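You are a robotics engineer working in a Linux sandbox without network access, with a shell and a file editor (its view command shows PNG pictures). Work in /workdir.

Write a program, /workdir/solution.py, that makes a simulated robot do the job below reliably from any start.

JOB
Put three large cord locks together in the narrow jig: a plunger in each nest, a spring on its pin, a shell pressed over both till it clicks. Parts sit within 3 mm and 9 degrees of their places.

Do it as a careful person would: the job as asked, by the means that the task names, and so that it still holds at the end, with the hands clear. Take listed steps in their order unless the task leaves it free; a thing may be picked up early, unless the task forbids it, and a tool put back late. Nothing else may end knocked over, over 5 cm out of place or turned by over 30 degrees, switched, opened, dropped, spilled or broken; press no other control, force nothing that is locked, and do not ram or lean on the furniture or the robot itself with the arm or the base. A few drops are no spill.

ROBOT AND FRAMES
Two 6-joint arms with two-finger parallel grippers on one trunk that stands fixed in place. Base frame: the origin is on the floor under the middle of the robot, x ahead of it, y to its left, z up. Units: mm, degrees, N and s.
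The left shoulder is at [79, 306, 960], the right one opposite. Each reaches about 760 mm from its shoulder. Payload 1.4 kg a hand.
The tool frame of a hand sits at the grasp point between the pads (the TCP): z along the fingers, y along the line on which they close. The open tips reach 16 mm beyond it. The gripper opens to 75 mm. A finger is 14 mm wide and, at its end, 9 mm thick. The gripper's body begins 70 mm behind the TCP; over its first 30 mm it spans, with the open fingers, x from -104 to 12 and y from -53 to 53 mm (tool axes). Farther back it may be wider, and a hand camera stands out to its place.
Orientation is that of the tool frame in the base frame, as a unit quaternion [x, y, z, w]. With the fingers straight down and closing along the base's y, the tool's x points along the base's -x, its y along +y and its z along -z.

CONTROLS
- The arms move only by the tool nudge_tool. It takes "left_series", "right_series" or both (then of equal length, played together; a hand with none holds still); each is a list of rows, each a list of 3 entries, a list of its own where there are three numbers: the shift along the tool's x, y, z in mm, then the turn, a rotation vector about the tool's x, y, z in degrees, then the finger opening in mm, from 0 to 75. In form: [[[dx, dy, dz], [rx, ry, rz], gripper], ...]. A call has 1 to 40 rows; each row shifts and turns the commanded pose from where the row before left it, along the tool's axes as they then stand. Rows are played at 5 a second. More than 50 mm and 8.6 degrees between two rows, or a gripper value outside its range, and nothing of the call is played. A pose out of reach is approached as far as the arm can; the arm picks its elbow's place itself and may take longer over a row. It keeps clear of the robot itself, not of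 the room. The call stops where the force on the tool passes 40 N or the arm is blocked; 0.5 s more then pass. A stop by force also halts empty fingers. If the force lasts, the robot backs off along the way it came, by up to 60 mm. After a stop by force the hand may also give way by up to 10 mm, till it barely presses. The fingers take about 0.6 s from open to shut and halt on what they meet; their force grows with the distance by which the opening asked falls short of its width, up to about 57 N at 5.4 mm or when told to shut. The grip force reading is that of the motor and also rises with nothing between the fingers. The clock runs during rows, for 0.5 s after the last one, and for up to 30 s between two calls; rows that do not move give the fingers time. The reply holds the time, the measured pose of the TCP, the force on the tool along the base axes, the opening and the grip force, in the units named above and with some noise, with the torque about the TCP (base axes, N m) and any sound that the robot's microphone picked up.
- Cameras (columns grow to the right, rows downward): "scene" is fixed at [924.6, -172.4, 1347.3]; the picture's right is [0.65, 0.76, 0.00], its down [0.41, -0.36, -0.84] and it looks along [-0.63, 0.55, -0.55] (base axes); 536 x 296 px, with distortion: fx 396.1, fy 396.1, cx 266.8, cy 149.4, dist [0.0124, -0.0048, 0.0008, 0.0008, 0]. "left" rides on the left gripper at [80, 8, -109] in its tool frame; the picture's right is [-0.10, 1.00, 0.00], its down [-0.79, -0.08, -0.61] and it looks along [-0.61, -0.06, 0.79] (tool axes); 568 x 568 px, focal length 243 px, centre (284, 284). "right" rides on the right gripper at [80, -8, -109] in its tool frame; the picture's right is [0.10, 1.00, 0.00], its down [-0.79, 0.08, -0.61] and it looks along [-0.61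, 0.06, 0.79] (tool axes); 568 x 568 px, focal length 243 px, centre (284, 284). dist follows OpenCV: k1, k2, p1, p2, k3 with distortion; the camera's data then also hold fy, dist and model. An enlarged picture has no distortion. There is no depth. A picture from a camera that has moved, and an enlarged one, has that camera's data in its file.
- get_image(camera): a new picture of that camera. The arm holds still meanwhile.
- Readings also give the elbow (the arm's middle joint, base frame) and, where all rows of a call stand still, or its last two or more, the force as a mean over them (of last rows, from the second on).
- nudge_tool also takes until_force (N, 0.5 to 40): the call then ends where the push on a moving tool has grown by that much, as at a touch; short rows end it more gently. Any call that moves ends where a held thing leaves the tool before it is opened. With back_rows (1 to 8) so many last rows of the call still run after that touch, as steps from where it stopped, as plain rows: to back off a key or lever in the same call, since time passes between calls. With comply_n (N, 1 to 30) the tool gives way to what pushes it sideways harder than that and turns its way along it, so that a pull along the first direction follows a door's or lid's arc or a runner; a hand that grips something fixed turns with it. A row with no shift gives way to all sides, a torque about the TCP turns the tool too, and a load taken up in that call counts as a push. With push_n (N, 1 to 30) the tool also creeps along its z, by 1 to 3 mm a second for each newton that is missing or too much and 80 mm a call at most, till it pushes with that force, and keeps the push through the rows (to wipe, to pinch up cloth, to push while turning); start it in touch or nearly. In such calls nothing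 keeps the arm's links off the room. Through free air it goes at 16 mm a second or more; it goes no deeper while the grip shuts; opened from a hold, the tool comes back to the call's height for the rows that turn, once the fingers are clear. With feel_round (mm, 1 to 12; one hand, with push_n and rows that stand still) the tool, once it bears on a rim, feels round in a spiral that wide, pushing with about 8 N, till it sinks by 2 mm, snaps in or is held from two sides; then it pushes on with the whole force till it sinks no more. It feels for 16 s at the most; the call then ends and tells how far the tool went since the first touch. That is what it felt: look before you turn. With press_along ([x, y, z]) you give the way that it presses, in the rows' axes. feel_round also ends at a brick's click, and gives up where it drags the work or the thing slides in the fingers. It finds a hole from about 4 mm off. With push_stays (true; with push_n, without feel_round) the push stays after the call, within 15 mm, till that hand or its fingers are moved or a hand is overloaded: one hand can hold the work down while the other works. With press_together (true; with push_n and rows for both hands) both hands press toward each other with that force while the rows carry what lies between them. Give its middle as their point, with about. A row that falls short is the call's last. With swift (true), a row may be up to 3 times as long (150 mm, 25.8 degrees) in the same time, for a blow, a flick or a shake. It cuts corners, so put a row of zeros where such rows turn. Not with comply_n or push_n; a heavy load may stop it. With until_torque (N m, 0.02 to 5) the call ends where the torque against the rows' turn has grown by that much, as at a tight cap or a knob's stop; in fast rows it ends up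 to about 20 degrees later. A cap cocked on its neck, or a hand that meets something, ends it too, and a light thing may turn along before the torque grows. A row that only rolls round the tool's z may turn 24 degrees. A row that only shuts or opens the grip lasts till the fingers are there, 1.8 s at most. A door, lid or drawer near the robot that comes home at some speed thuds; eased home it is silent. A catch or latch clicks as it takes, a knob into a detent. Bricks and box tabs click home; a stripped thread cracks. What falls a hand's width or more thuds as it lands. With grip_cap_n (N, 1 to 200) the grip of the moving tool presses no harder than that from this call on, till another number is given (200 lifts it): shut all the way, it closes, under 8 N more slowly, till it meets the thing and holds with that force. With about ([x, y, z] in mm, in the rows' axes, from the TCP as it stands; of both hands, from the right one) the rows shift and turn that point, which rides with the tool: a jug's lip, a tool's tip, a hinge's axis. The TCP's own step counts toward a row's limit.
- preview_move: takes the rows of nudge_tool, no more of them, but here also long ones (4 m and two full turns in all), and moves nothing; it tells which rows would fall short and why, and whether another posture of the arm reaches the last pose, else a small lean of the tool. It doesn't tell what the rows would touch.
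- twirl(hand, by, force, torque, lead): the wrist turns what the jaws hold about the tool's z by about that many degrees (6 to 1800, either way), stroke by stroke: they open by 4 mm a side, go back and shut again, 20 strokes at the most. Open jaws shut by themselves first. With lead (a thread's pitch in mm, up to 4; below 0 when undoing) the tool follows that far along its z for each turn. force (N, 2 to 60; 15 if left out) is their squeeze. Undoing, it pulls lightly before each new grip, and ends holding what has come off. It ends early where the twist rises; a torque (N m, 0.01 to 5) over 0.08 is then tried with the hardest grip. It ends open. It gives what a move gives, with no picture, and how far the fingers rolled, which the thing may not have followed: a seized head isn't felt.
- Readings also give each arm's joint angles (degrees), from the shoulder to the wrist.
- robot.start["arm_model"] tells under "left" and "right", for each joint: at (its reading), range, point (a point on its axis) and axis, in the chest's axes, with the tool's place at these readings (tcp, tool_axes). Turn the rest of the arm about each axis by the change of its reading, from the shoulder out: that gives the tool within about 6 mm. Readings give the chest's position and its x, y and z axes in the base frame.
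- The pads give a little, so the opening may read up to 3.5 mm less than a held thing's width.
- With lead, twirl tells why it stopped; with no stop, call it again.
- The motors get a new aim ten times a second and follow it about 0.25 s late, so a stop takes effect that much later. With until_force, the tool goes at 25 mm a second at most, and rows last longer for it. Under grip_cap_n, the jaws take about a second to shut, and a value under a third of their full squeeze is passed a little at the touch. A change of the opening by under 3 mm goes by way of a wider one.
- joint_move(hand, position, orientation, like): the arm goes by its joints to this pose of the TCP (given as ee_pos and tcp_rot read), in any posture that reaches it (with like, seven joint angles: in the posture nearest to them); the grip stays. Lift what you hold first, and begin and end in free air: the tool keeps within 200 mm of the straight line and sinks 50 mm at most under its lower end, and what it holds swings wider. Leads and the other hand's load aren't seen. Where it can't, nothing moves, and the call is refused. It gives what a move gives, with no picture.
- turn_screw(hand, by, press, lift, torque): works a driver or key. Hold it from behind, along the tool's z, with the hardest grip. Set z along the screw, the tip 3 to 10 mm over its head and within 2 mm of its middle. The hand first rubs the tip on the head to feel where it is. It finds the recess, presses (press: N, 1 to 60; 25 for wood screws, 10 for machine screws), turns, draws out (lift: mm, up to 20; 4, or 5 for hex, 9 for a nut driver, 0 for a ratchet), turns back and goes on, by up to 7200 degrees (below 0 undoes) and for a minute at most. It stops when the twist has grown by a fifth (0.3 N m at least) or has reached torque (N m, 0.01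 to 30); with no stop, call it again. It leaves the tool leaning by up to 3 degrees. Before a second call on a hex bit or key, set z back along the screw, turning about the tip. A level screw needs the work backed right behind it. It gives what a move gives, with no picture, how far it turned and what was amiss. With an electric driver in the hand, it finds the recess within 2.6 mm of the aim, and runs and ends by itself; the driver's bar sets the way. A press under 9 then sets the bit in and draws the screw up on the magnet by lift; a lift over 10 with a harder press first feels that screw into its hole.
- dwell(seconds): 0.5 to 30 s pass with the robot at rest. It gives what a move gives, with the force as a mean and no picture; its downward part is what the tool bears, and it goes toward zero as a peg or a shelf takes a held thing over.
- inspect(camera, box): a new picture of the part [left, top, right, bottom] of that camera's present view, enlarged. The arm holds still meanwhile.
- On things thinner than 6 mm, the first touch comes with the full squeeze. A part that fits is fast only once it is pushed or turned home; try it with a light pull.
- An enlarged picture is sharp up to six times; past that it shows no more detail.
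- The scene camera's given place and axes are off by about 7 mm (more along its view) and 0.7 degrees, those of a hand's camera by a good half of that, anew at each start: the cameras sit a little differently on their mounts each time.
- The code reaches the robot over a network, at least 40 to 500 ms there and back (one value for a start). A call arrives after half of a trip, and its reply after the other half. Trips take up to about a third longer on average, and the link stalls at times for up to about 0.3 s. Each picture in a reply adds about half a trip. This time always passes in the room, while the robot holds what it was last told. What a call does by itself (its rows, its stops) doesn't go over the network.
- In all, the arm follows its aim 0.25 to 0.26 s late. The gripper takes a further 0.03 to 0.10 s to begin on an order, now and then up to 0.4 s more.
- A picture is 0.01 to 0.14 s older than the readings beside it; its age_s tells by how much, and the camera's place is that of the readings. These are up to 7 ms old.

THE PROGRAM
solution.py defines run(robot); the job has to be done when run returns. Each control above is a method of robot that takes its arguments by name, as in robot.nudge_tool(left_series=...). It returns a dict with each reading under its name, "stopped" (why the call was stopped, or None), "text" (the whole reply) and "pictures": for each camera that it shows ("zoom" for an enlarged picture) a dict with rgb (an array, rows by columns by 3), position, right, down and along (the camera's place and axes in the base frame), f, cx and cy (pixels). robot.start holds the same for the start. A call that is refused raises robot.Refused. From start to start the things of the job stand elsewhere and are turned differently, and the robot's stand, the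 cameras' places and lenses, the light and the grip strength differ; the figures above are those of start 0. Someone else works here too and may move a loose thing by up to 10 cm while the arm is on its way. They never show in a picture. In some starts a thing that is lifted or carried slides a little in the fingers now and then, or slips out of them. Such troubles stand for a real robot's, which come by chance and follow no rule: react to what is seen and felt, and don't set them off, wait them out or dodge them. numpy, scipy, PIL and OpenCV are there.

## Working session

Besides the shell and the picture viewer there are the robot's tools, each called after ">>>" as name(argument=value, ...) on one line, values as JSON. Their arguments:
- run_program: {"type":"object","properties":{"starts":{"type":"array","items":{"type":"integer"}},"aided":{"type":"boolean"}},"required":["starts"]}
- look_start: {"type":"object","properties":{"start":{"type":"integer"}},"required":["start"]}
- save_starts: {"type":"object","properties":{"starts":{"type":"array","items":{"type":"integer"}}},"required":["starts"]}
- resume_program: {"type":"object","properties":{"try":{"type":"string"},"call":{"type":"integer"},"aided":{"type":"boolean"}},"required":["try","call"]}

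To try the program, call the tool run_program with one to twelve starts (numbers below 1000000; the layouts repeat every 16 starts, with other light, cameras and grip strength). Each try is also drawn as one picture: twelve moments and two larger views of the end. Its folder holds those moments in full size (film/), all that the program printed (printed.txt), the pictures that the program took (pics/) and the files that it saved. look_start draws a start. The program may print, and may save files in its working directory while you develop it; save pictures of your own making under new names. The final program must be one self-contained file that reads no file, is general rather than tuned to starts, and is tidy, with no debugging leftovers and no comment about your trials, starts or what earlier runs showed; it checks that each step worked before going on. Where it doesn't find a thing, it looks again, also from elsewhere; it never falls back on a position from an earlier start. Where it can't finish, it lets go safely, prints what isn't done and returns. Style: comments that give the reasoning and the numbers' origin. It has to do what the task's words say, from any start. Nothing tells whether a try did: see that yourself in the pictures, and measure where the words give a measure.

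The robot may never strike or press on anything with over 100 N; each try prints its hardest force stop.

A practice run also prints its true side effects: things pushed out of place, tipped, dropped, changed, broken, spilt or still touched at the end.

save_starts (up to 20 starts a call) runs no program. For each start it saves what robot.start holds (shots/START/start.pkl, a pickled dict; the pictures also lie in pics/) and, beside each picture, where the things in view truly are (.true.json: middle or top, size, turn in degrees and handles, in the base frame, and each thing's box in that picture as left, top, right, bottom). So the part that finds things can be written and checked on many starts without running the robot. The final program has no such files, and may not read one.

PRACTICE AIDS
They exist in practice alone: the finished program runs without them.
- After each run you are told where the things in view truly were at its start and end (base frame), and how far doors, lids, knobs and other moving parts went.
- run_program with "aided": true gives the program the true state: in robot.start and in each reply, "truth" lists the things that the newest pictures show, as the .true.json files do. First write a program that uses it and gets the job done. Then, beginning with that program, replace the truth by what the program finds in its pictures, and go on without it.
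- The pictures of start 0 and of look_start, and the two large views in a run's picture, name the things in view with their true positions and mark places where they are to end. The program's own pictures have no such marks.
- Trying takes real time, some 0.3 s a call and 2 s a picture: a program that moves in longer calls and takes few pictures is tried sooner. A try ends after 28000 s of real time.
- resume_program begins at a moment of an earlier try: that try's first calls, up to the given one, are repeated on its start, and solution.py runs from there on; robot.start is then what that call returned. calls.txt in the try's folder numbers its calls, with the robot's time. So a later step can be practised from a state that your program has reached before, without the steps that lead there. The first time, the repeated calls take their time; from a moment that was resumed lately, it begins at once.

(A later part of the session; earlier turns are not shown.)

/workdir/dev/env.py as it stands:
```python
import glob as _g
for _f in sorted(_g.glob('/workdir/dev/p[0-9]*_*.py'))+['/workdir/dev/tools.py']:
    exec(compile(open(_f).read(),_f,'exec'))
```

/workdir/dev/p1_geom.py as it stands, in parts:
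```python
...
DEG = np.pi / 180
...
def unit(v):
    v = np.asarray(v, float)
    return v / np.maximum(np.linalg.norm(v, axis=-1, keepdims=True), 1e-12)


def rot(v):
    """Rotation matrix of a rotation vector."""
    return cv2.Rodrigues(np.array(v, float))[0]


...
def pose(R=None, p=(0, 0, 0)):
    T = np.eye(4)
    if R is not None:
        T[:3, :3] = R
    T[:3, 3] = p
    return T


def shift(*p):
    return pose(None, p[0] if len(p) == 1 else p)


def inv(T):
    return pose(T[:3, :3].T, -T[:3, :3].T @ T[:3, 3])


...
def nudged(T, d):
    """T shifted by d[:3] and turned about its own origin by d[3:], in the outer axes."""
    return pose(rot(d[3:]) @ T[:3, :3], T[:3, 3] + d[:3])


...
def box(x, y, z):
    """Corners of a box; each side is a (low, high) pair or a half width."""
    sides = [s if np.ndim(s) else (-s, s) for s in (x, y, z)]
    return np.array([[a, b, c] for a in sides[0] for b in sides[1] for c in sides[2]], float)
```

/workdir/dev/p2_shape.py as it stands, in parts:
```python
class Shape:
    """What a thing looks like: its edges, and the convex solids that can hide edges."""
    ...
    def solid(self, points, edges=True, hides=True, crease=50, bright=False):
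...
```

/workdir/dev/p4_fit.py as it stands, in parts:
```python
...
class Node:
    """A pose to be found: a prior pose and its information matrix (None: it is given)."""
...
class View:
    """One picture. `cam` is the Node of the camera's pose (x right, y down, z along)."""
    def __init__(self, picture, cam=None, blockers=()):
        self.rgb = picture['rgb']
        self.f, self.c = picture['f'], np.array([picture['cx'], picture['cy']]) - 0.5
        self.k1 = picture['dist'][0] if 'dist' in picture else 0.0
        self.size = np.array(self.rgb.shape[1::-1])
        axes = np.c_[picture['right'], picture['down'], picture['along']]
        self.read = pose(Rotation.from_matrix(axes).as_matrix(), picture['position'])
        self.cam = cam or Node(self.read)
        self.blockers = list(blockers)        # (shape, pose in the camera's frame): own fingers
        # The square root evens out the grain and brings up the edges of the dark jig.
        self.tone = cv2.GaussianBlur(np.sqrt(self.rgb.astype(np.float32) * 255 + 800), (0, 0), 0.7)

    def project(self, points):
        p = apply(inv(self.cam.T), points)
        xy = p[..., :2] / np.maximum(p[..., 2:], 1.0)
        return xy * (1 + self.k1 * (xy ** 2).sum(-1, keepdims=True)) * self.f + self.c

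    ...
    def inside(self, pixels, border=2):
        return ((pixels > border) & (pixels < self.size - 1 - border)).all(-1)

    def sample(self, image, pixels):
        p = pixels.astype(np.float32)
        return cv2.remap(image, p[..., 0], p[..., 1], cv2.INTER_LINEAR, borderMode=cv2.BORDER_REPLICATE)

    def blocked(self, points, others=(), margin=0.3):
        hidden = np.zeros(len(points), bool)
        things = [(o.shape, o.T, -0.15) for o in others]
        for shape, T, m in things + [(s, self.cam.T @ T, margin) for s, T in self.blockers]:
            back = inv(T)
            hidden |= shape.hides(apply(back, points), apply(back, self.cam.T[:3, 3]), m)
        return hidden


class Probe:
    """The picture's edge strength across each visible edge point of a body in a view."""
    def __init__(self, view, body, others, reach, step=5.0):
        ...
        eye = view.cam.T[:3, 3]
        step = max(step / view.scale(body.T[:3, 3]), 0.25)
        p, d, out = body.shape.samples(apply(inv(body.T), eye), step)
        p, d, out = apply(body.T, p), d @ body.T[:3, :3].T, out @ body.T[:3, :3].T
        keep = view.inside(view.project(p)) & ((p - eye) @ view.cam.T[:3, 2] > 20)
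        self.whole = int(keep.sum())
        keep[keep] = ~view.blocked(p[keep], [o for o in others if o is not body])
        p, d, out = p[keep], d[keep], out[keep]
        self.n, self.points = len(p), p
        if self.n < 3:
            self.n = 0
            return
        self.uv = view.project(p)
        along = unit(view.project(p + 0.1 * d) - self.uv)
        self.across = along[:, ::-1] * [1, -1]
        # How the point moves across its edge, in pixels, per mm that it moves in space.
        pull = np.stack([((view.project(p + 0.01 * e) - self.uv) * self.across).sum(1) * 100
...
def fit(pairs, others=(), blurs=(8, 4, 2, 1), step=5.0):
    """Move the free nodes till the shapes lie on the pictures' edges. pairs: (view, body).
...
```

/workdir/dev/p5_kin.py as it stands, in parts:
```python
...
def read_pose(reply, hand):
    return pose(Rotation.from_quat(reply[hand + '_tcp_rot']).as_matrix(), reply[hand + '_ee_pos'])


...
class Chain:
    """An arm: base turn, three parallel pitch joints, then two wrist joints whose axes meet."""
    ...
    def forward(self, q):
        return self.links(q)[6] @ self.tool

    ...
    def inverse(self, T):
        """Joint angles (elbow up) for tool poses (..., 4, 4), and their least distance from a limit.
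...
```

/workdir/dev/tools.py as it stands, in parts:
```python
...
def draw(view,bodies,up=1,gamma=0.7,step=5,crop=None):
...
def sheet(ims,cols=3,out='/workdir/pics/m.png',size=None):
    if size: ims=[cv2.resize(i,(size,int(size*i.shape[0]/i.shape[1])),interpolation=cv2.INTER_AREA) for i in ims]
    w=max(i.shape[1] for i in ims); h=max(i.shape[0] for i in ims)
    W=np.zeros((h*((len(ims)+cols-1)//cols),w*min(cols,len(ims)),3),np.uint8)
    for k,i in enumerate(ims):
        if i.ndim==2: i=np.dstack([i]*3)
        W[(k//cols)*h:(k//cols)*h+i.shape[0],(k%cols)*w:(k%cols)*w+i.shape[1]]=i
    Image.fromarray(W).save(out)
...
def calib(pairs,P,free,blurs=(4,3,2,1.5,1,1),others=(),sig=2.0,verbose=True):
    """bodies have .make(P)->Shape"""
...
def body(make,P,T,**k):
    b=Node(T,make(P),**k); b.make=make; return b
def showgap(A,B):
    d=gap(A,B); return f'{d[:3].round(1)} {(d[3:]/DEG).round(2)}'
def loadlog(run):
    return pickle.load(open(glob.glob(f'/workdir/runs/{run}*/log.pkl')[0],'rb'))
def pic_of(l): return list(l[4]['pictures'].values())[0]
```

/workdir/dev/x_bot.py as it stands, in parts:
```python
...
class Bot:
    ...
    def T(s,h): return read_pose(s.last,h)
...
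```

View /workdir/pics/m.png

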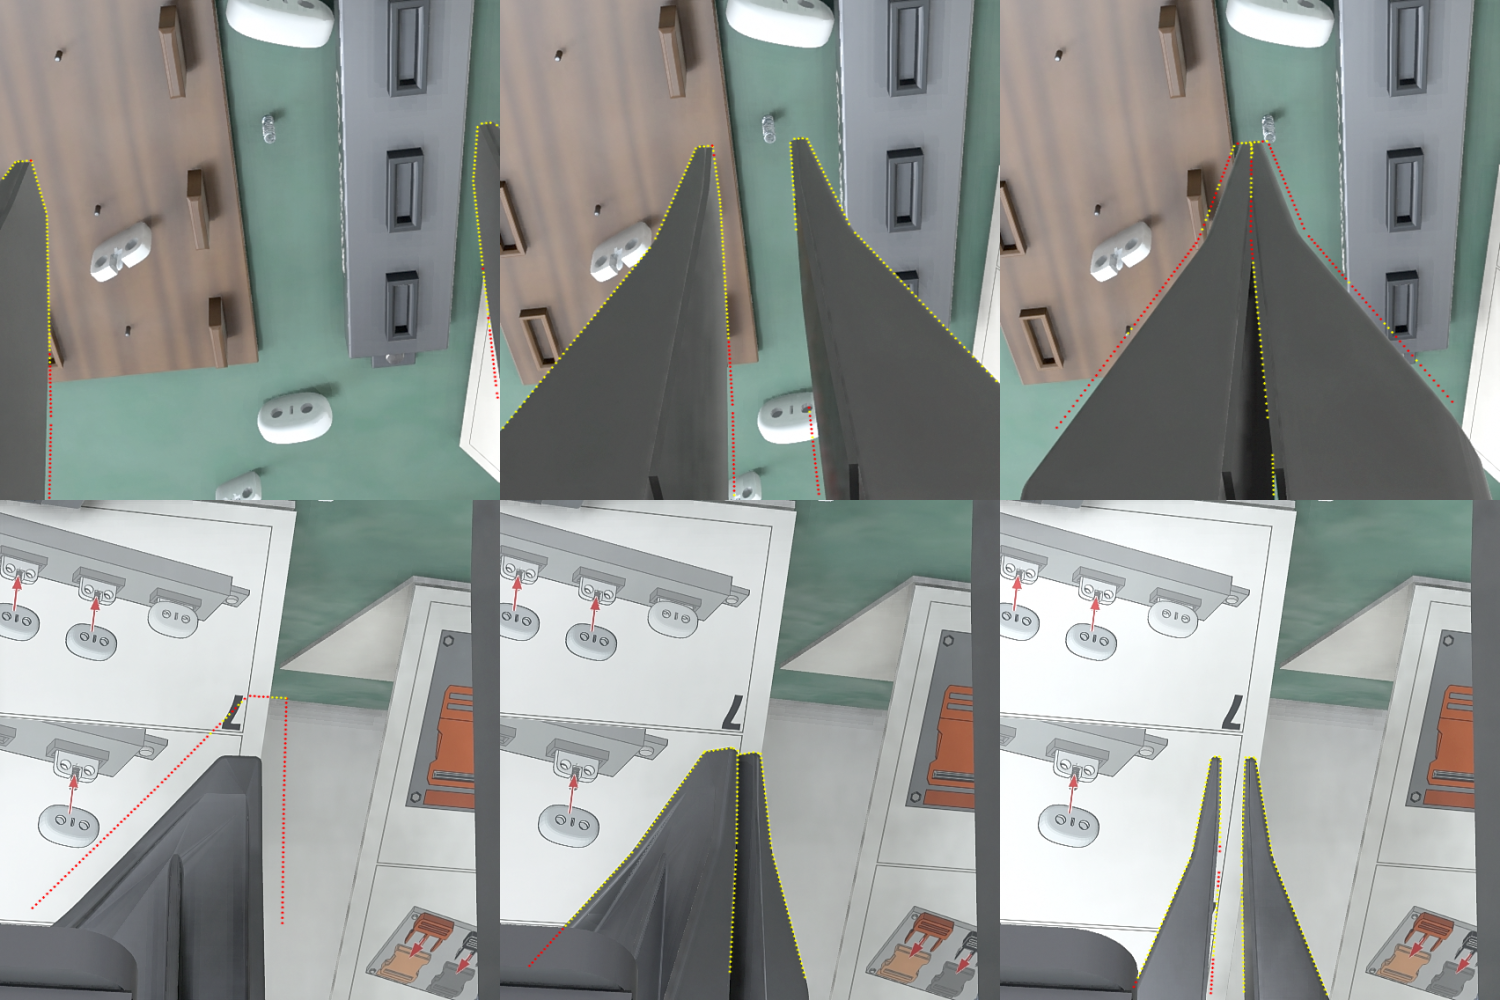

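```bash
cd /workdir/dev; python3 - <<'E'
s=open('p4_fit.py').read()
s=s.replace('''    def blocked(self''','''    def edge_field(self, blur):
        """Edge direction (angle doubled, so that both senses agree) times a levelled strength."""
        if blur not in self.fields:
            gx, gy = (cv2.Sobel(self.tone, cv2.CV_32F, *k) / 5.3 for k in ((1, 0), (0, 1)))
            power = (gx * gx + gy * gy).mean(2)
            field = np.dstack([(gx * gx - gy * gy).mean(2), 2 * (gx * gy).mean(2)])
            self.fields[blur] = cv2.GaussianBlur(field / (power + 7.0 ** 2)[..., None], (0, 0), blur)
        return self.fields[blur]

    def match(self, points, directions, blur):
        """How well edge points (guess, point, 3) with their directions lie on the picture's edges."""
        uv = self.project(points)
        t = unit(self.project(points + directions) - uv)
        field = self.sample(self.edge_field(blur), uv)
        score = field[..., 0] * (t[..., 1] ** 2 - t[..., 0] ** 2) - field[..., 1] * 2 * t[..., 0] * t[..., 1]
        return (score * self.inside(uv)).mean(-1)

    def blocked(self''')
s=s.replace("        # The square root evens","        self.fields = {}\n        # The square root evens")
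s=s.replace("        self.n, self.points = len(p), p","        self.n, self.points, self.directions = len(p), p, d")
s+='''def peaks(guesses, scores, apart, count):
    """Indices of the best guesses that differ from each other by more than `apart`."""
    chosen, open_ = [], np.ones(len(scores), bool)
    while len(chosen) < count and open_.any():
        k = int(np.where(open_, scores, -np.inf).argmax())
        chosen.append(k)
        open_ &= (np.abs(guesses - guesses[k]) > apart).any(1)
    return chosen


def grid(*axes):
    return np.stack(np.meshgrid(*axes, indexing='ij'), -1).reshape(-1, len(axes))


def mean_support(probes):
    return sum(p.support() * p.n for p in probes) / max(sum(p.n for p in probes), 1)


def register(view, bodies, wide_deg, others=(), tries=3):
    """Find the camera's pose from bodies of known pose, if it may be off by so many degrees."""
    start = view.cam.T.copy()
    probes = [Probe(view, b, [*bodies, *others], 2, 8.0) for b in bodies]
    if sum(p.n for p in probes) < 20:
        return 0.0
    points, directions = (np.concatenate([getattr(p, k) for p in probes]) for k in ('points', 'directions'))
    pick = np.linspace(0, len(points) - 1, 200).astype(int)
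    step = max(3.0 / view.f, wide_deg * DEG / 14)
    pans = np.arange(-wide_deg * DEG, wide_deg * DEG + step / 2, step)
    sight = unit(points.mean(0) - start[:3, 3])
    side = unit(np.cross(sight, start[:3, 0]))
    turns = grid(pans, pans, np.linspace(-1, 1, 7) * wide_deg * DEG) @ [side, np.cross(sight, side), sight]
    R = Rotation.from_rotvec(turns).as_matrix()
    scores = view.match((points[pick] - start[:3, 3]) @ R + start[:3, 3], directions[pick] @ R,
                        round(step * view.f * 0.8))
    results = []
    for k in peaks(turns, scores, 2.5 * step, tries):
        view.cam.T = nudged(start, np.r_[0, 0, 0, turns[k]])
        support = mean_support(fit([(view, b) for b in bodies], others, (6, 4, 2, 1), 7.0))
        results.append((support, k, view.cam.T, view.cam.cov))
    support, _, view.cam.T, view.cam.cov = max(results, key=lambda r: r[0])
    return support


'''
open('p4_fit.py','w').write(s)
E
cat > p3_models.py <<'E'
def finger_shape(width):
    """Both fingers in the tool frame, measured from pictures: cross-sections at three heights."""
    shape = Shape()
    cuts = ((16, -4.1, 7, 0, 2.76), (-11.3, -26.5, 7.1, -0.1, 7.7), (-50, -62, 7.2, 1.9, 24))
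    for side in (-1, 1):
        s = [box((back, front), side * (width / 2 + np.array([inner, outer])), (z, z))
             for z, back, front, inner, outer in cuts]
        shape.solid(np.r_[s[0], s[1]], crease=180).solid(np.r_[s[1], s[2]], crease=180)
    shape.cuts = [([-200, -200, -200], [200, 200, -25]), ([-200, -200, -11.6], [200, 200, -11])]
    return shape


def hand_shape(width):
    """The fingers with the gripper's body behind them, for what they hide."""
    shape = finger_shape(width)
    for side in (-1, 1):
        shape.solid(box((-70, 9), side * (width / 2 + np.array([0, 27])), (-75, -49)), edges=False)
    return shape.solid(box((-104, 12), 56, (-110, -62)), edges=False).solid(
        box((-80, -8), 36, (-260, -100)), edges=False)


E
cat > cal3.py <<'E'
from env import *
for h in('left','right'):
    G=[]
    for s in range(16):
        st=pickle.load(open(f'../shots/{s}/start.pkl','rb')); v=View(st['pictures'][h]); v.cam=Node(inv(read_pose(st,h))@v.read,mm=5,deg=0.4)
        f=Node(np.eye(4),finger_shape(st[h+'_width'])); p=fit([(v,f)],blurs=(6,4,2,1),step=3)
        G.append(np.r_[v.cam.T[:3,3],v.cam.prior[:3,3],p[0].support(),v.f])
    G=np.array(G); print(h,G.mean(0),G.std(0),G[:,6].min())
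E
python3 cal3.py
cat > cal4.py <<'E'
from cal1 import *
def mboard(P):
    s=Shape().solid(box(P['bl'],P['bw'],(P['b0'],P['bh'])))
    for k in(-1,0,1):
        x=k*P['bp']
        s.solid(box((x-P['tl'],x+P['tl']),(P['ty']-P['tw'],P['ty']+P['tw']),(P['bh'],P['th'])))
        s.solid(box((x-P['sl'],x+P['sl']),(P['sy']-P['sw'],P['sy']+P['sw']),(P['bh'],P['sh'])))
    return s
P=dict(bl=110,bw=64,b0=3,bh=9,bp=74,tl=14.5,ty=47,tw=2.8,th=31,sl=18,sy=-42,sw=5.8,sh=14.5,jl=103,jw=25,jh=16.5,el=126,ew=11,eh=3,np=66.5,nh=24,oa=19.5,ob=6.8,ta=17.2,tb=4.7,ia=15.8,ib=3.4,ih=22.5)
st,log=loadlog('005')
def handview(l,mm=8,deg=4):
    v=View(pic_of(l)); h=l[3]['camera']; v.cam=Node(v.read,mm=mm,deg=deg)
    v.blockers=[(hand_shape(l[5][h+'_width']),inv(v.read)@read_pose(l[5],h))]; return v
if __name__=='__main__':
    board=body(mboard,P,pose(rot(-45*DEG*Z),[488,-95,740]))
    sc=[View(pic_of(l)) for l in log[:2]]; cam=Node(sc[0].read,mm=8,deg=.7)
    for v in sc: v.cam=cam
    print(register(sc[1],[board],2),showgap(cam.T,cam.prior))
    jig=body(mjig,P,board.T@shift(0,130,0),mm=[30,30,.001],deg=[.001,.001,4])
    p=Probe(sc[0],jig,[],2); G=grid(np.arange(-40,40,2.),np.arange(-40,40,2.),[0.]); s=sc[0].match(p.points+G[:,None],p.directions[None],3); jig.T=shift(G[s.argmax()])@jig.T
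    fit([(v,b) for v in sc for b in(board,jig)],blurs=(4,2,1)); print(inv(board.T)@jig.T)
    ji=jig.info; jig.info=None; V=[];L=[]
    for l in log:
        if l[2]=='kin' and l[1]=='inspect':
            v=handview(l); s=register(v,[board,jig],7); print(l[0],l[3]['camera'],round(s,2),showgap(v.cam.T,v.read))
            if s>.6: V.append(v); L.append(l)
    jig.info=ji; jig.prior=jig.T.copy()
    pairs=[(v,b) for v in V+sc for b in(board,jig)]
    calib(pairs,P,[k for k in P if k not in('bl','bw','bh')],blurs=(3,2,1.5,1,1)); print(inv(board.T)@jig.T)
    pickle.dump((P,jig.T,board.T,cam.T,{l[0]:v.cam.T for l,v in zip(L,V)}),open('c4.pkl','wb'))
    sheet([draw(v,[board,jig]) for v in V[::5]],3)
E
time python3 cal4.py | cut -c1-900
```

```text
left [  81.56    8.01 -107.4    80.28    7.79 -109.81    0.99  242.7 ] [3.5  2.98 2.87 0.39 0.38 0.09 0.01 0.  ] 0.9634834222158137
right [  81.79   -7.36 -109.63   79.97   -7.84 -109.37    0.97  242.7 ] [2.49 3.19 2.17 0.18 0.28 0.16 0.01 0.  ] 0.9437070219159759
0.9273572286414257 [ 2.   7.2 -2.1] [-0.79 -0.13 -0.41]
[[  1.    -0.     0.     1.7 ]
 [  0.     1.    -0.   137.04]
 [ -0.     0.     1.     0.  ]
 [  0.     0.     0.     1.  ]]
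24 right 0.9 [  7.7  -4.2 -10.7] [-3.18  1.85  1.12]
27 right 0.88 [4.7 1.2 5.3] [-3.34  3.26  1.1 ]
30 right 0.89 [7.8 0.6 8.8] [-2.74  3.34  1.54]
33 right 0.89 [  6.2  -7.5 -11.1] [-3.45  2.46  1.64]
36 right 0.88 [ 4.4 -3.9  8.9] [-1.64  2.65  1.26]
39 right 0.9 [7.2 1.3 6. ] [-3.64  3.01  0.9 ]
42 right 0.85 [ 6.8 -3.8  0.8] [-3.09  3.33  1.77]
45 right 0.89 [ 9.8 -0.6  9.5] [-4.11  3.54  0.92]
48 right 0.91 [7.1 1.6 1.2] [-2.73  3.31  1.34]
51 right 0.9 [ 5.8 -5.4  7. ] [-3.89  2.92  1.42]
54 right 0.85 [ 6.7 -0.8  8.5] [-2.28  2.79  1.12]
57 right 0.84 [-2.1 -6.6 -1.7] [-4.61  4.53  1.2 ]
60 right 0.81 [ 3.5 -2.8  7.3] [-3.57  2.26  1.2 ]
63 right 0.85 [8.2 1.3 9.2] [-3.38  3.67  1.57]
115 left 0.84 [1.7 0.4 0.7] [-1.46 -0.13  1.04]
118 left 0.84 [-1.8 -0.7 -9.4] [-1.34 -0.98  1.04]
121 left 0.82 [-0.6 -0.7 -1.8] [-1.08 -0.27  1.2 ]
124 left 0.88 [-0.9 -0.3 -3.3] [-1.27 -0.58  1.15]
127 left 0.88 [-1.  -2.7 -9.4] [-1.44 -1.24  0.83]
130 left 0.84 [ -1.3  -1.5 -10.7] [-0.77 -1.3   0.86]
133 left 0.85 [ 0.  -2.8 -7.2] [-0.86 -0.86  0.81]
136 left 0.89 [-1.3 -2.4 -3.1] [-1.26 -0.86  1.13]
139 left 0.84 [-0.1 -1.5 -7.8] [-1.41 -0.87  0.99]
142 left 0.83 [ 2.  -0.8 -4.2] [-1.72 -0.64  0.88]
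145 left 0.83 [-1.2  0.9 -6.7] [-1.16 -0.85  1.  ]
148 left 0.79 [-1.1 -2.  -7.6] [-1.33 -1.    1.16]
151 left 0.86 [-1.  -3.  -9.5] [-1.53 -1.28  0.87]
154 left 0.81 [3.1 0.6 0.5] [-1.58 -0.21  1.47]
b0=0.81(0.10) bp=75.36(0.04) tl=14.35(0.04) ty=46.48(0.04) tw=2.97(0.03) th=30.14(0.07) sl=18.58(0.04) sy=-43.46(0.03) sw=5.65(0.02) sh=14.90(0.08) jl=105.46(0.06) jw=25.80(0.04) jh=17.04(0.06) el=127.36(0.09) ew=11.99(0.07) eh=3.66(0.11) np=68.37(0.06) nh=23.60(0.06) oa=19.46(0.05) ob=7.25(0.04) ta=19.52(0.12) tb=2.86(0.05) ia=15.58(0.12) ib=3.40(2.00) ih=22.87(0.19)
support [0.97, 0.93, 0.93, 0.95, 0.96, 0.94, 0.94, 0.9, 0.9, 0.94, 0.97, 0.95, 0.97, 0.9, 0.96, 0.95, 0.96, 0.93, 0.93, 0.96, 0.95, 0.94, 0.95, 0.92, 0.89, 0.88, 0.97, 0.92, 0.93, 0.91, 0.94, 0.88, 0.89, 0.91, 0.93, 0.92, 0.93, 0.93, 0.93, 0.88, 0.92, 0.91, 0.91, 0.92, 0.92, 0.89, 0.93, 0.93, 0.91, 0.92, 0.91, 0.91, 0.93, 0.94, 0.92, 0.92, 0.94, 0.95, 0.95, 0.96]
[[  1.    -0.    -0.    -0.01]
 [  0.     1.    -0.   137.91]
 [  0.     0.     1.     0.  ]
 [  0.     0.     0.     1.  ]]
real	1m14.906s
user	1m17.238s
sys	0m2.275s
```

View /workdir/pics/m.png

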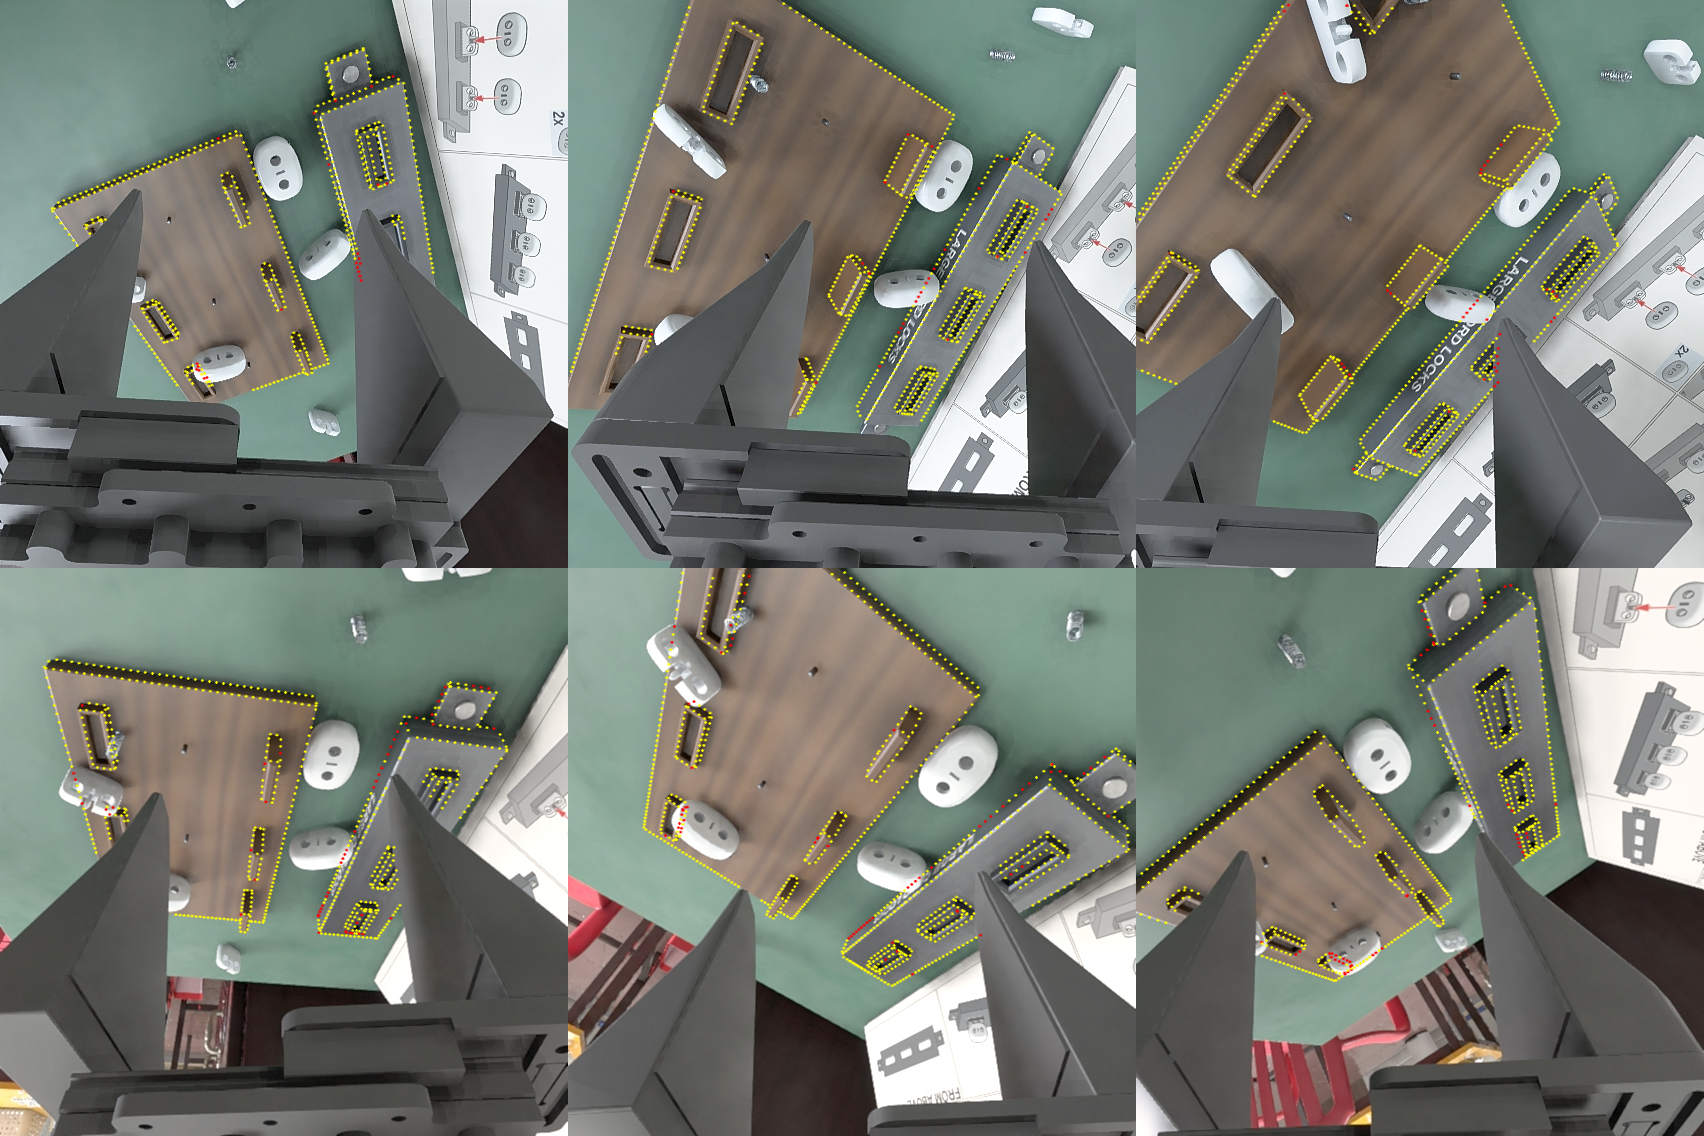

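```bash
cd /workdir/dev; cat > cal5.py <<'E'
from cal4 import *
P,Tj,Tb,Tc,cams=pickle.load(open('c4.pkl','rb'))
board=body(mboard,P,Tb); jig=body(mjig,dict(P,ta=17.2,tb=4.7,ia=15.8,ib=3.4),Tj)
out={}
for h in('right','left'):
    D=[]; prev=None
    for l in log:
        if l[1]=='inspect' and l[3]['camera']==h and l[2] in('kin','play'):
            v=handview(l)
            if l[2]=='kin': v.cam.T=cams[l[0]]
            else:
                if prev is None: register(v,[board,jig],7)
                else: v.cam.T=prev@v.read; fit([(v,board),(v,jig)],blurs=(6,4,2,1,1))
                prev=v.cam.T@inv(v.read)
            D.append((l[2],v.read,v.cam.T,l[5],v.cam.cov))
    out[h]=D
pickle.dump(out,open('c5.pkl','wb'))
E
python3 cal5.py; cat > cal6.py <<'E'
from env import *
st,log=loadlog('005'); out=pickle.load(open('c5.pkl','rb'))
for h,D in out.items():
    c=Chain(st,h); Cn=inv(read_pose(st,h))@View(st['pictures'][h]).read
    Cn=np.mean([inv(read_pose(d[3],h))@d[1] for d in D],0); Cn[:3,:3]=Rotation.from_matrix(Cn[:3,:3]).as_matrix()
    v=View(st['pictures'][h]); v.cam=Node(Cn,mm=5,deg=0.4); fit([(v,Node(np.eye(4),finger_shape(75)))],blurs=(6,4,2,1),step=3); C=shift(-1.5,0,0)@v.cam.T
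    print(h,showgap(C,Cn))
    Q=[c.inverse(d[1]@inv(Cn))[0] for d in D]
    for d,q in zip(D,Q):
        qt=c.inverse(d[2]@inv(C))[0]
        print(d[0],(q/DEG).round(1),(qt-q)/DEG,showgap(d[2]@inv(C),c.forward(q)),d[3][h+'_ft_force'])
E
python3 cal6.py
```

```text
right [-0.1  1.2 -2.4] [-0.04  0.11 -0.04]
kin [ 35.6  41.7  68.2  58.3  85.3 107.5] [-0.43  3.13 -4.84  5.21  1.11 -2.06] [ 0.7 -7.5 -6.9] [-3.11  1.89  1.4 ] [-6.6, -5.8, -1.2]
kin [ 14.3  37.7  87.9  37.5  73.9 -87.1] [-0.1   2.56 -4.3   5.49  1.13 -1.85] [-1.2 -4.8 -4.1] [-2.3   2.78  1.33] [2.8, 2.2, -1.2]
kin [13.8 38.5 85.3 38.8 61.8 40.9] [ 0.05  2.25 -4.07  5.26  0.92 -1.92] [-1.6 -3.3 -2.8] [-1.91  2.15  1.44] [1.1, -0.3, 1.1]
kin [ 41.7  45.4  68.1  49.8 103.2 113.3] [-0.43  3.02 -4.38  4.78  0.73 -2.44] [-0.1 -7.5 -9.6] [-3.63  2.11  1.68] [2.2, 1.6, 1.4]
kin [  8.9  47.6  71.3  56.2  63.7 -23.8] [-0.32  2.71 -4.83  5.37  0.73 -1.74] [-0.9 -5.7 -0. ] [-1.19  2.33  1.2 ] [-8.3, 0.3, 0.6]
kin [20.9 41.4 80.4 42.2 64.5 42.9] [-0.39  2.54 -4.22  5.48  0.89 -2.11] [-0.8 -7.1 -4.4] [-2.26  2.25  1.25] [7.6, 2.2, -1.1]
kin [28.2 33.3 93.1 35.7 84.  72. ] [-0.35  2.26 -3.34  4.68  0.82 -2.16] [-1.7 -7.3 -6. ] [-2.81  2.34  1.49] [6.6, 3.5, -1.3]
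kin [ 41.3  49.8  64.6  61.2 123.6  -7.4] [-0.81  2.61 -3.91  4.33  0.73 -2.22] [ 3.3 -9.5  0.2] [-3.41  2.67  1.  ] [-6.7, -7.5, 0.1]
kin [ 11.9  54.2  55.4  56.3  73.8 -97.7] [-0.06  4.42 -8.25  7.31  1.2  -1.67] [ 0.  -4.1 -3.5] [-2.11  2.65  1.25] [-3.3, -0.9, 1.9]
kin [ 41.2  32.9  93.   38.6 109.5 -11.5] [-0.78  1.76 -2.    3.54  0.5  -2.63] [  0.5 -11.2  -3. ] [-3.55  2.46  1.51] [5.9, 5.0, 0.0]
kin [12.1 58.1 56.  59.6 61.6 18.8] [-0.23  3.78 -7.35  6.92  0.94 -1.82] [-0.4 -5.6 -0.3] [-1.57  2.22  1.29] [-7.0, -0.9, 0.5]
kin [ 30.6  74.5  21.5  74.2  95.5 -49.7] [-0.58  1.15  0.56  3.37  0.8  -2.04] [-11.4 -16.6 -11.9] [-3.57  4.03  1.33] [5.0, 4.4, -2.3]
kin [ 30.3  73.8  25.   73.7  95.5 -50.9] [-0.62  4.28 -8.32  6.51  0.85 -2.15] [ -1.5 -11.4  -0.5] [-2.27  1.8   1.42] [-2.3, -1.3, 1.0]
kin [25.2 66.1 36.  80.1 89.3 17.4] [ -0.13   6.59 -12.27   8.81   1.09  -1.72] [-1.8 -6.9 -0.6] [-2.21  2.42  1.66] [10.1, 4.3, 0.1]
play [29.8 49.8 67.1 44.3 92.6 10.9] [-0.45  3.32 -5.32  5.8   0.67 -2.04] [-0.6 -8.9 -5.2] [-2.99  2.78  1.3 ] [7.9, 4.2, -1.3]
play [29.6 50.  66.3 44.  92.6 10.6] [-0.28  3.18 -5.4   5.82  0.74 -2.01] [-0.8 -7.6 -4. ] [-2.97  2.57  1.4 ] [0.9, 0.8, 1.1]
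play [29.5 50.4 65.3 43.9 92.6 10.3] [-0.17  3.17 -5.28  5.78  0.72 -2.08] [-1.8 -7.  -4.6] [-3.02  2.63  1.57] [-8.8, -4.0, 0.6]
play [29.6 50.2 66.6 43.9 92.6 10.4] [-0.3   3.35 -5.36  5.87  0.72 -2.08] [-1.5 -8.1 -5.6] [-3.09  2.82  1.47] [8.0, 4.7, -1.0]
play [29.7 49.8 67.4 43.6 92.6 10.4] [-0.43  3.26 -5.22  5.86  0.72 -2.11] [-1.2 -9.2 -5.4] [-3.12  2.84  1.38] [8.3, 4.6, -0.8]
play [29.8 49.  68.8 43.  92.6 10.4] [-0.5   3.18 -5.04  5.77  0.71 -2.09] [-0.9 -9.8 -5.3] [-3.11  2.84  1.29] [8.9, 4.5, -0.5]
play [29.7 49.  68.2 42.9 92.6 10.4] [-0.38  3.15 -5.18  5.84  0.75 -2.08] [-1.  -8.7 -4.6] [-3.1   2.74  1.36] [-5.4, -2.4, -0.9]
play [30.  49.2 67.7 42.9 92.6 10.4] [-0.49  3.15 -5.29  5.89  0.71 -2.13] [-0.3 -9.4 -4.3] [-3.07  2.68  1.31] [-8.3, -5.2, 0.2]
play [30.3 49.7 66.6 43.4 92.7 10.4] [-0.52  3.15 -5.26  5.84  0.68 -2.16] [-0.3 -9.6 -4.4] [-3.07  2.66  1.32] [-7.8, -5.1, -0.1]
play [30.1 49.6 67.1 43.4 92.7 10.4] [-0.3   3.23 -5.25  5.79  0.7  -2.14] [-1.2 -8.  -5.1] [-3.09  2.7   1.51] [3.7, 2.7, 0.2]
play [29.8 49.5 67.8 43.4 92.6 10.4] [-0.18  3.29 -5.21  5.8   0.73 -2.11] [-2.  -7.2 -5.6] [-3.12  2.8   1.61] [7.8, 4.5, -0.5]
play [29.5 49.2 68.6 43.1 92.6 10.3] [-0.16  3.24 -5.09  5.75  0.73 -2.07] [-2.2 -7.1 -5.6] [-3.1   2.84  1.6 ] [5.6, 3.9, -2.0]
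play [29.8 49.3 68.  43.1 92.6 10.4] [-0.41  3.14 -5.1   5.81  0.74 -2.11] [-1.2 -9.1 -4.9] [-3.12  2.78  1.38] [-3.0, -1.7, -2.3]
play [29.7 49.2 67.7 43.2 92.7 10.4] [-0.36  3.24 -5.16  5.78  0.73 -2.08] [-1.3 -8.6 -5.5] [-3.11  2.79  1.4 ] [-2.5, -1.3, -2.5]
play [29.7 49.2 67.3 43.7 92.6 10.3] [-0.35  3.24 -5.16  5.78  0.75 -2.07] [-1.4 -8.6 -5.5] [-3.13  2.79  1.39] [-0.3, -1.4, -2.1]
play [29.7 49.2 67.3 43.6 92.7 10.4] [-0.37  3.19 -5.19  5.8   0.74 -2.08] [-1.1 -8.6 -4.9] [-3.09  2.74  1.39] [0.5, 0.3, -0.2]
play [29.7 49.3 67.5 43.6 92.6 10.4] [-0.37  3.15 -5.17  5.84  0.74 -2.1 ] [-1.3 -8.8 -4.7] [-3.11  2.76  1.4 ] [3.2, 1.4, 0.4]
play [29.7 49.3 68.  43.  92.7 10.4] [-0.33  3.13 -5.16  5.77  0.73 -2.12] [-1.1 -8.3 -4.5] [-3.06  2.69  1.46] [3.5, 1.7, 1.2]
play [29.7 49.3 68.  43.  92.7 10.4] [-0.34  3.17 -5.13  5.77  0.74 -2.11] [-1.2 -8.5 -5. ] [-3.1   2.74  1.43] [-2.9, -2.5, -1.2]
left [-0.6  1.4  4.9] [ 0.14  0.15 -0.14]
kin [39.4 57.1 47.5 63.3 88.3 89.9] [ 0.54 -2.41  4.11 -3.16  0.79  1.37] [-1.6 -2.3  2.7] [-0.55 -1.39  0.98] [-7.7, 6.2, -1.0]
kin [35.3 46.2 69.3 53.9 88.3  3.3] [ 0.44 -2.08  3.43 -2.82  0.56  1.39] [-3.2 -1.5  1.1] [-0.61 -1.33  1.02] [3.0, -3.2, -1.0]
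kin [42.6 45.1 66.3 55.6 92.3 51.3] [ 0.49 -1.59  2.2  -1.64  0.58  1.6 ] [-2.5 -2.1  3. ] [-0.62 -0.93  1.2 ] [2.3, -1.9, -1.8]
kin [44.  41.1 81.9 31.3 94.4 65.4] [ 0.56 -1.64  2.62 -2.11  0.92  1.54] [-3.3 -0.8  2.7] [-0.77 -1.    1.23] [6.3, -5.1, -0.9]
kin [ 43.1  64.1  31.2  78.1 111.  -30.1] [ 0.54 -4.01  7.49 -5.01  0.22  1.59] [-4.  -3.2  0.7] [-1.43 -1.54  0.96] [-8.2, 7.6, -0.9]
kin [ 31.1  42.2  72.5  57.6  78.9 -12. ] [ 0.14 -2.09  3.35 -2.85  0.48  1.12] [-1.9  0.5  0.6] [-0.45 -1.34  1.02] [7.4, -4.6, 0.2]
kin [28.6 49.2 63.1 50.2 76.5 23.1] [ 0.26 -2.37  3.66 -2.75  0.53  1.08] [-2.6 -0.4  3.1] [-0.43 -1.14  0.9 ] [-8.3, 3.3, -0.2]
kin [52.6 50.8 59.1 51.8 98.7 99.9] [ 0.82 -1.23  2.09 -1.96  0.99  1.77] [-2.9 -4.1  2.5] [-0.89 -1.13  1.16] [-5.8, 8.3, -0.9]
kin [39.9 68.  25.9 74.4 91.8  6.9] [ 0.49 -5.39 10.18 -6.38  0.62  1.37] [-3.  -2.4  1.9] [-0.82 -1.44  0.98] [-8.1, 5.1, -0.4]
kin [38.9 77.1 14.6 74.7 96.3 52.2] [ 0.4  -6.66 13.05 -7.75  0.34  1.26] [-0.5 -4.1  2.6] [-0.94 -1.18  0.89] [-2.1, 1.6, 1.4]
kin [31.1 64.2 45.4 55.2 78.  79.3] [ 0.35 -2.63  4.96 -3.66  0.7   1.21] [-1.7 -1.   1.3] [-0.27 -1.11  0.98] [7.4, -5.3, -1.1]
kin [ 42.7  33.4 100.   19.3 101.6 -32.8] [ 0.24 -1.79  2.75 -2.29  0.31  1.33] [-4.4  1.5  2.4] [-1.34 -0.94  1.06] [4.7, -4.2, -0.9]
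kin [ 39.8  61.2  43.4  63.6 105.5  -8.4] [ 0.58 -3.    5.49 -4.02  0.37  1.43] [-3.9 -3.5  1.2] [-1.19 -1.5   0.85] [-0.1, 0.5, 0.7]
kin [ 42.3  52.2  66.   43.4 103.1 107. ] [ 0.42 -1.75  3.28 -2.78  0.78  1.38] [-1.7 -0.5  2.2] [-0.84 -1.35  1.1 ] [6.7, -6.3, -0.1]
play [38.7 71.4 25.  62.  92.8  9.7] [ 0.58 -5.4  10.53 -6.51  0.9   1.57] [-3.7 -2.7  1.9] [-0.74 -1.28  1.21] [-8.0, 5.8, 0.3]
play [38.5 73.8 20.2 64.4 92.7  9.4] [ 0.6  -6.57 12.97 -7.78  0.95  1.47] [-3.5 -2.9  1.8] [-0.67 -1.33  1.11] [-3.9, 2.7, 1.9]
play [38.4 75.1 17.7 65.5 92.7  9.2] [ 0.58 -6.9  13.63 -8.1   0.95  1.51] [-2.8 -3.2  2. ] [-0.67 -1.31  1.17] [-4.2, 2.4, 0.7]
play [38.5 74.6 19.6 65.4 92.6  9.2] [ 0.45 -6.88 13.91 -8.3   0.81  1.46] [-3.2 -1.6  0.3] [-0.66 -1.19  1.19] [4.2, -3.4, -1.6]
play [38.6 71.5 26.3 62.5 92.7  9.2] [ 0.26 -5.6  11.31 -7.05  0.7   1.38] [-2.7  0.2 -0. ] [-0.74 -1.21  1.28] [1.4, -1.8, -2.2]
play [38.8 69.8 29.5 60.7 92.7  9.3] [ 0.17 -4.92  9.9  -6.37  0.66  1.31] [-2.   0.6  0.1] [-0.8  -1.23  1.29] [8.1, -6.7, 0.2]
play [38.7 70.5 27.  61.1 92.7  9.2] [ 0.38 -5.1   9.9  -6.21  0.85  1.45] [-2.6 -1.1  1.9] [-0.74 -1.3   1.28] [-8.4, 7.8, 0.0]
play [38.5 69.9 29.  60.8 92.7  9.2] [ 0.5  -5.08 10.13 -6.48  0.69  1.37] [-4.  -1.9  0.6] [-0.82 -1.26  1.02] [7.7, -6.8, -0.7]
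play [38.2 68.5 32.  59.5 92.6  9.1] [ 0.51 -4.49  8.93 -5.82  0.69  1.38] [-4.1 -1.9  0.5] [-0.78 -1.23  1.02] [9.3, -7.5, -0.7]
play [38.4 68.8 30.5 59.7 92.6  9.1] [ 0.36 -4.45  8.62 -5.55  0.8   1.45] [-2.6 -1.   1.7] [-0.75 -1.26  1.27] [-6.4, 5.2, -0.5]
play [38.6 70.8 26.4 61.3 92.7  9.1] [ 0.2  -5.04  9.78 -6.11  0.81  1.43] [-1.4  0.1  2. ] [-0.75 -1.25  1.43] [-6.7, 7.1, -0.4]
play [38.8 72.8 22.3 63.3 92.7  9.1] [ 0.31 -6.13 12.1  -7.32  0.93  1.41] [-2.  -0.3  1.6] [-0.65 -1.31  1.35] [-7.2, 5.3, -0.5]
play [38.6 71.6 25.9 62.5 92.6  9.1] [ 0.39 -5.78 11.62 -7.23  0.66  1.32] [-3.5 -1.   0.2] [-0.8  -1.23  1.08] [7.1, -5.3, -1.3]
play [38.7 71.9 24.7 62.8 92.6  9.1] [ 0.39 -5.58 11.23 -6.9   0.76  1.42] [-3.2 -1.   0.3] [-0.68 -1.15  1.2 ] [-0.2, 0.0, -2.8]
play [38.6 71.9 23.9 63.3 92.6  9.1] [ 0.45 -5.53 11.1  -6.82  0.84  1.43] [-3.1 -1.6  0.5] [-0.64 -1.19  1.19] [-1.1, 0.5, -2.0]
play [38.7 72.  24.  63.4 92.6  9.1] [ 0.43 -5.65 11.27 -6.9   0.84  1.43] [-3.1 -1.3  0.7] [-0.64 -1.21  1.21] [-2.6, 1.8, -1.7]
play [38.7 71.4 25.9 62.6 92.6  9.1] [ 0.34 -5.51 10.98 -6.86  0.69  1.36] [-2.8 -0.8  0.8] [-0.79 -1.24  1.18] [6.7, -5.1, -0.4]
play [38.6 71.4 26.5 62.  92.6  9.1] [ 0.37 -5.57 11.01 -6.87  0.63  1.35] [-3.2 -1.1  1.2] [-0.86 -1.24  1.11] [6.1, -5.7, -0.2]
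play [38.6 71.3 26.6 61.9 92.6  9.1] [ 0.37 -5.46 10.88 -6.79  0.61  1.36] [-3.3 -1.1  0.7] [-0.84 -1.17  1.11] [8.9, -6.4, -0.8]
```

```bash
cd /workdir/dev; cat > t4.py <<'E'
from env import *
st,log=loadlog('005')
L=[l for l in log if l[2]=='shell' and l[1]=='inspect' and pic_of(l)['f']>1000]
print([l[0] for l in L])
sheet([pic_of(l)['rgb'] for l in L],3)
E
python3 t4.py
```

```text
[103, 106, 109, 194, 197, 200]
```

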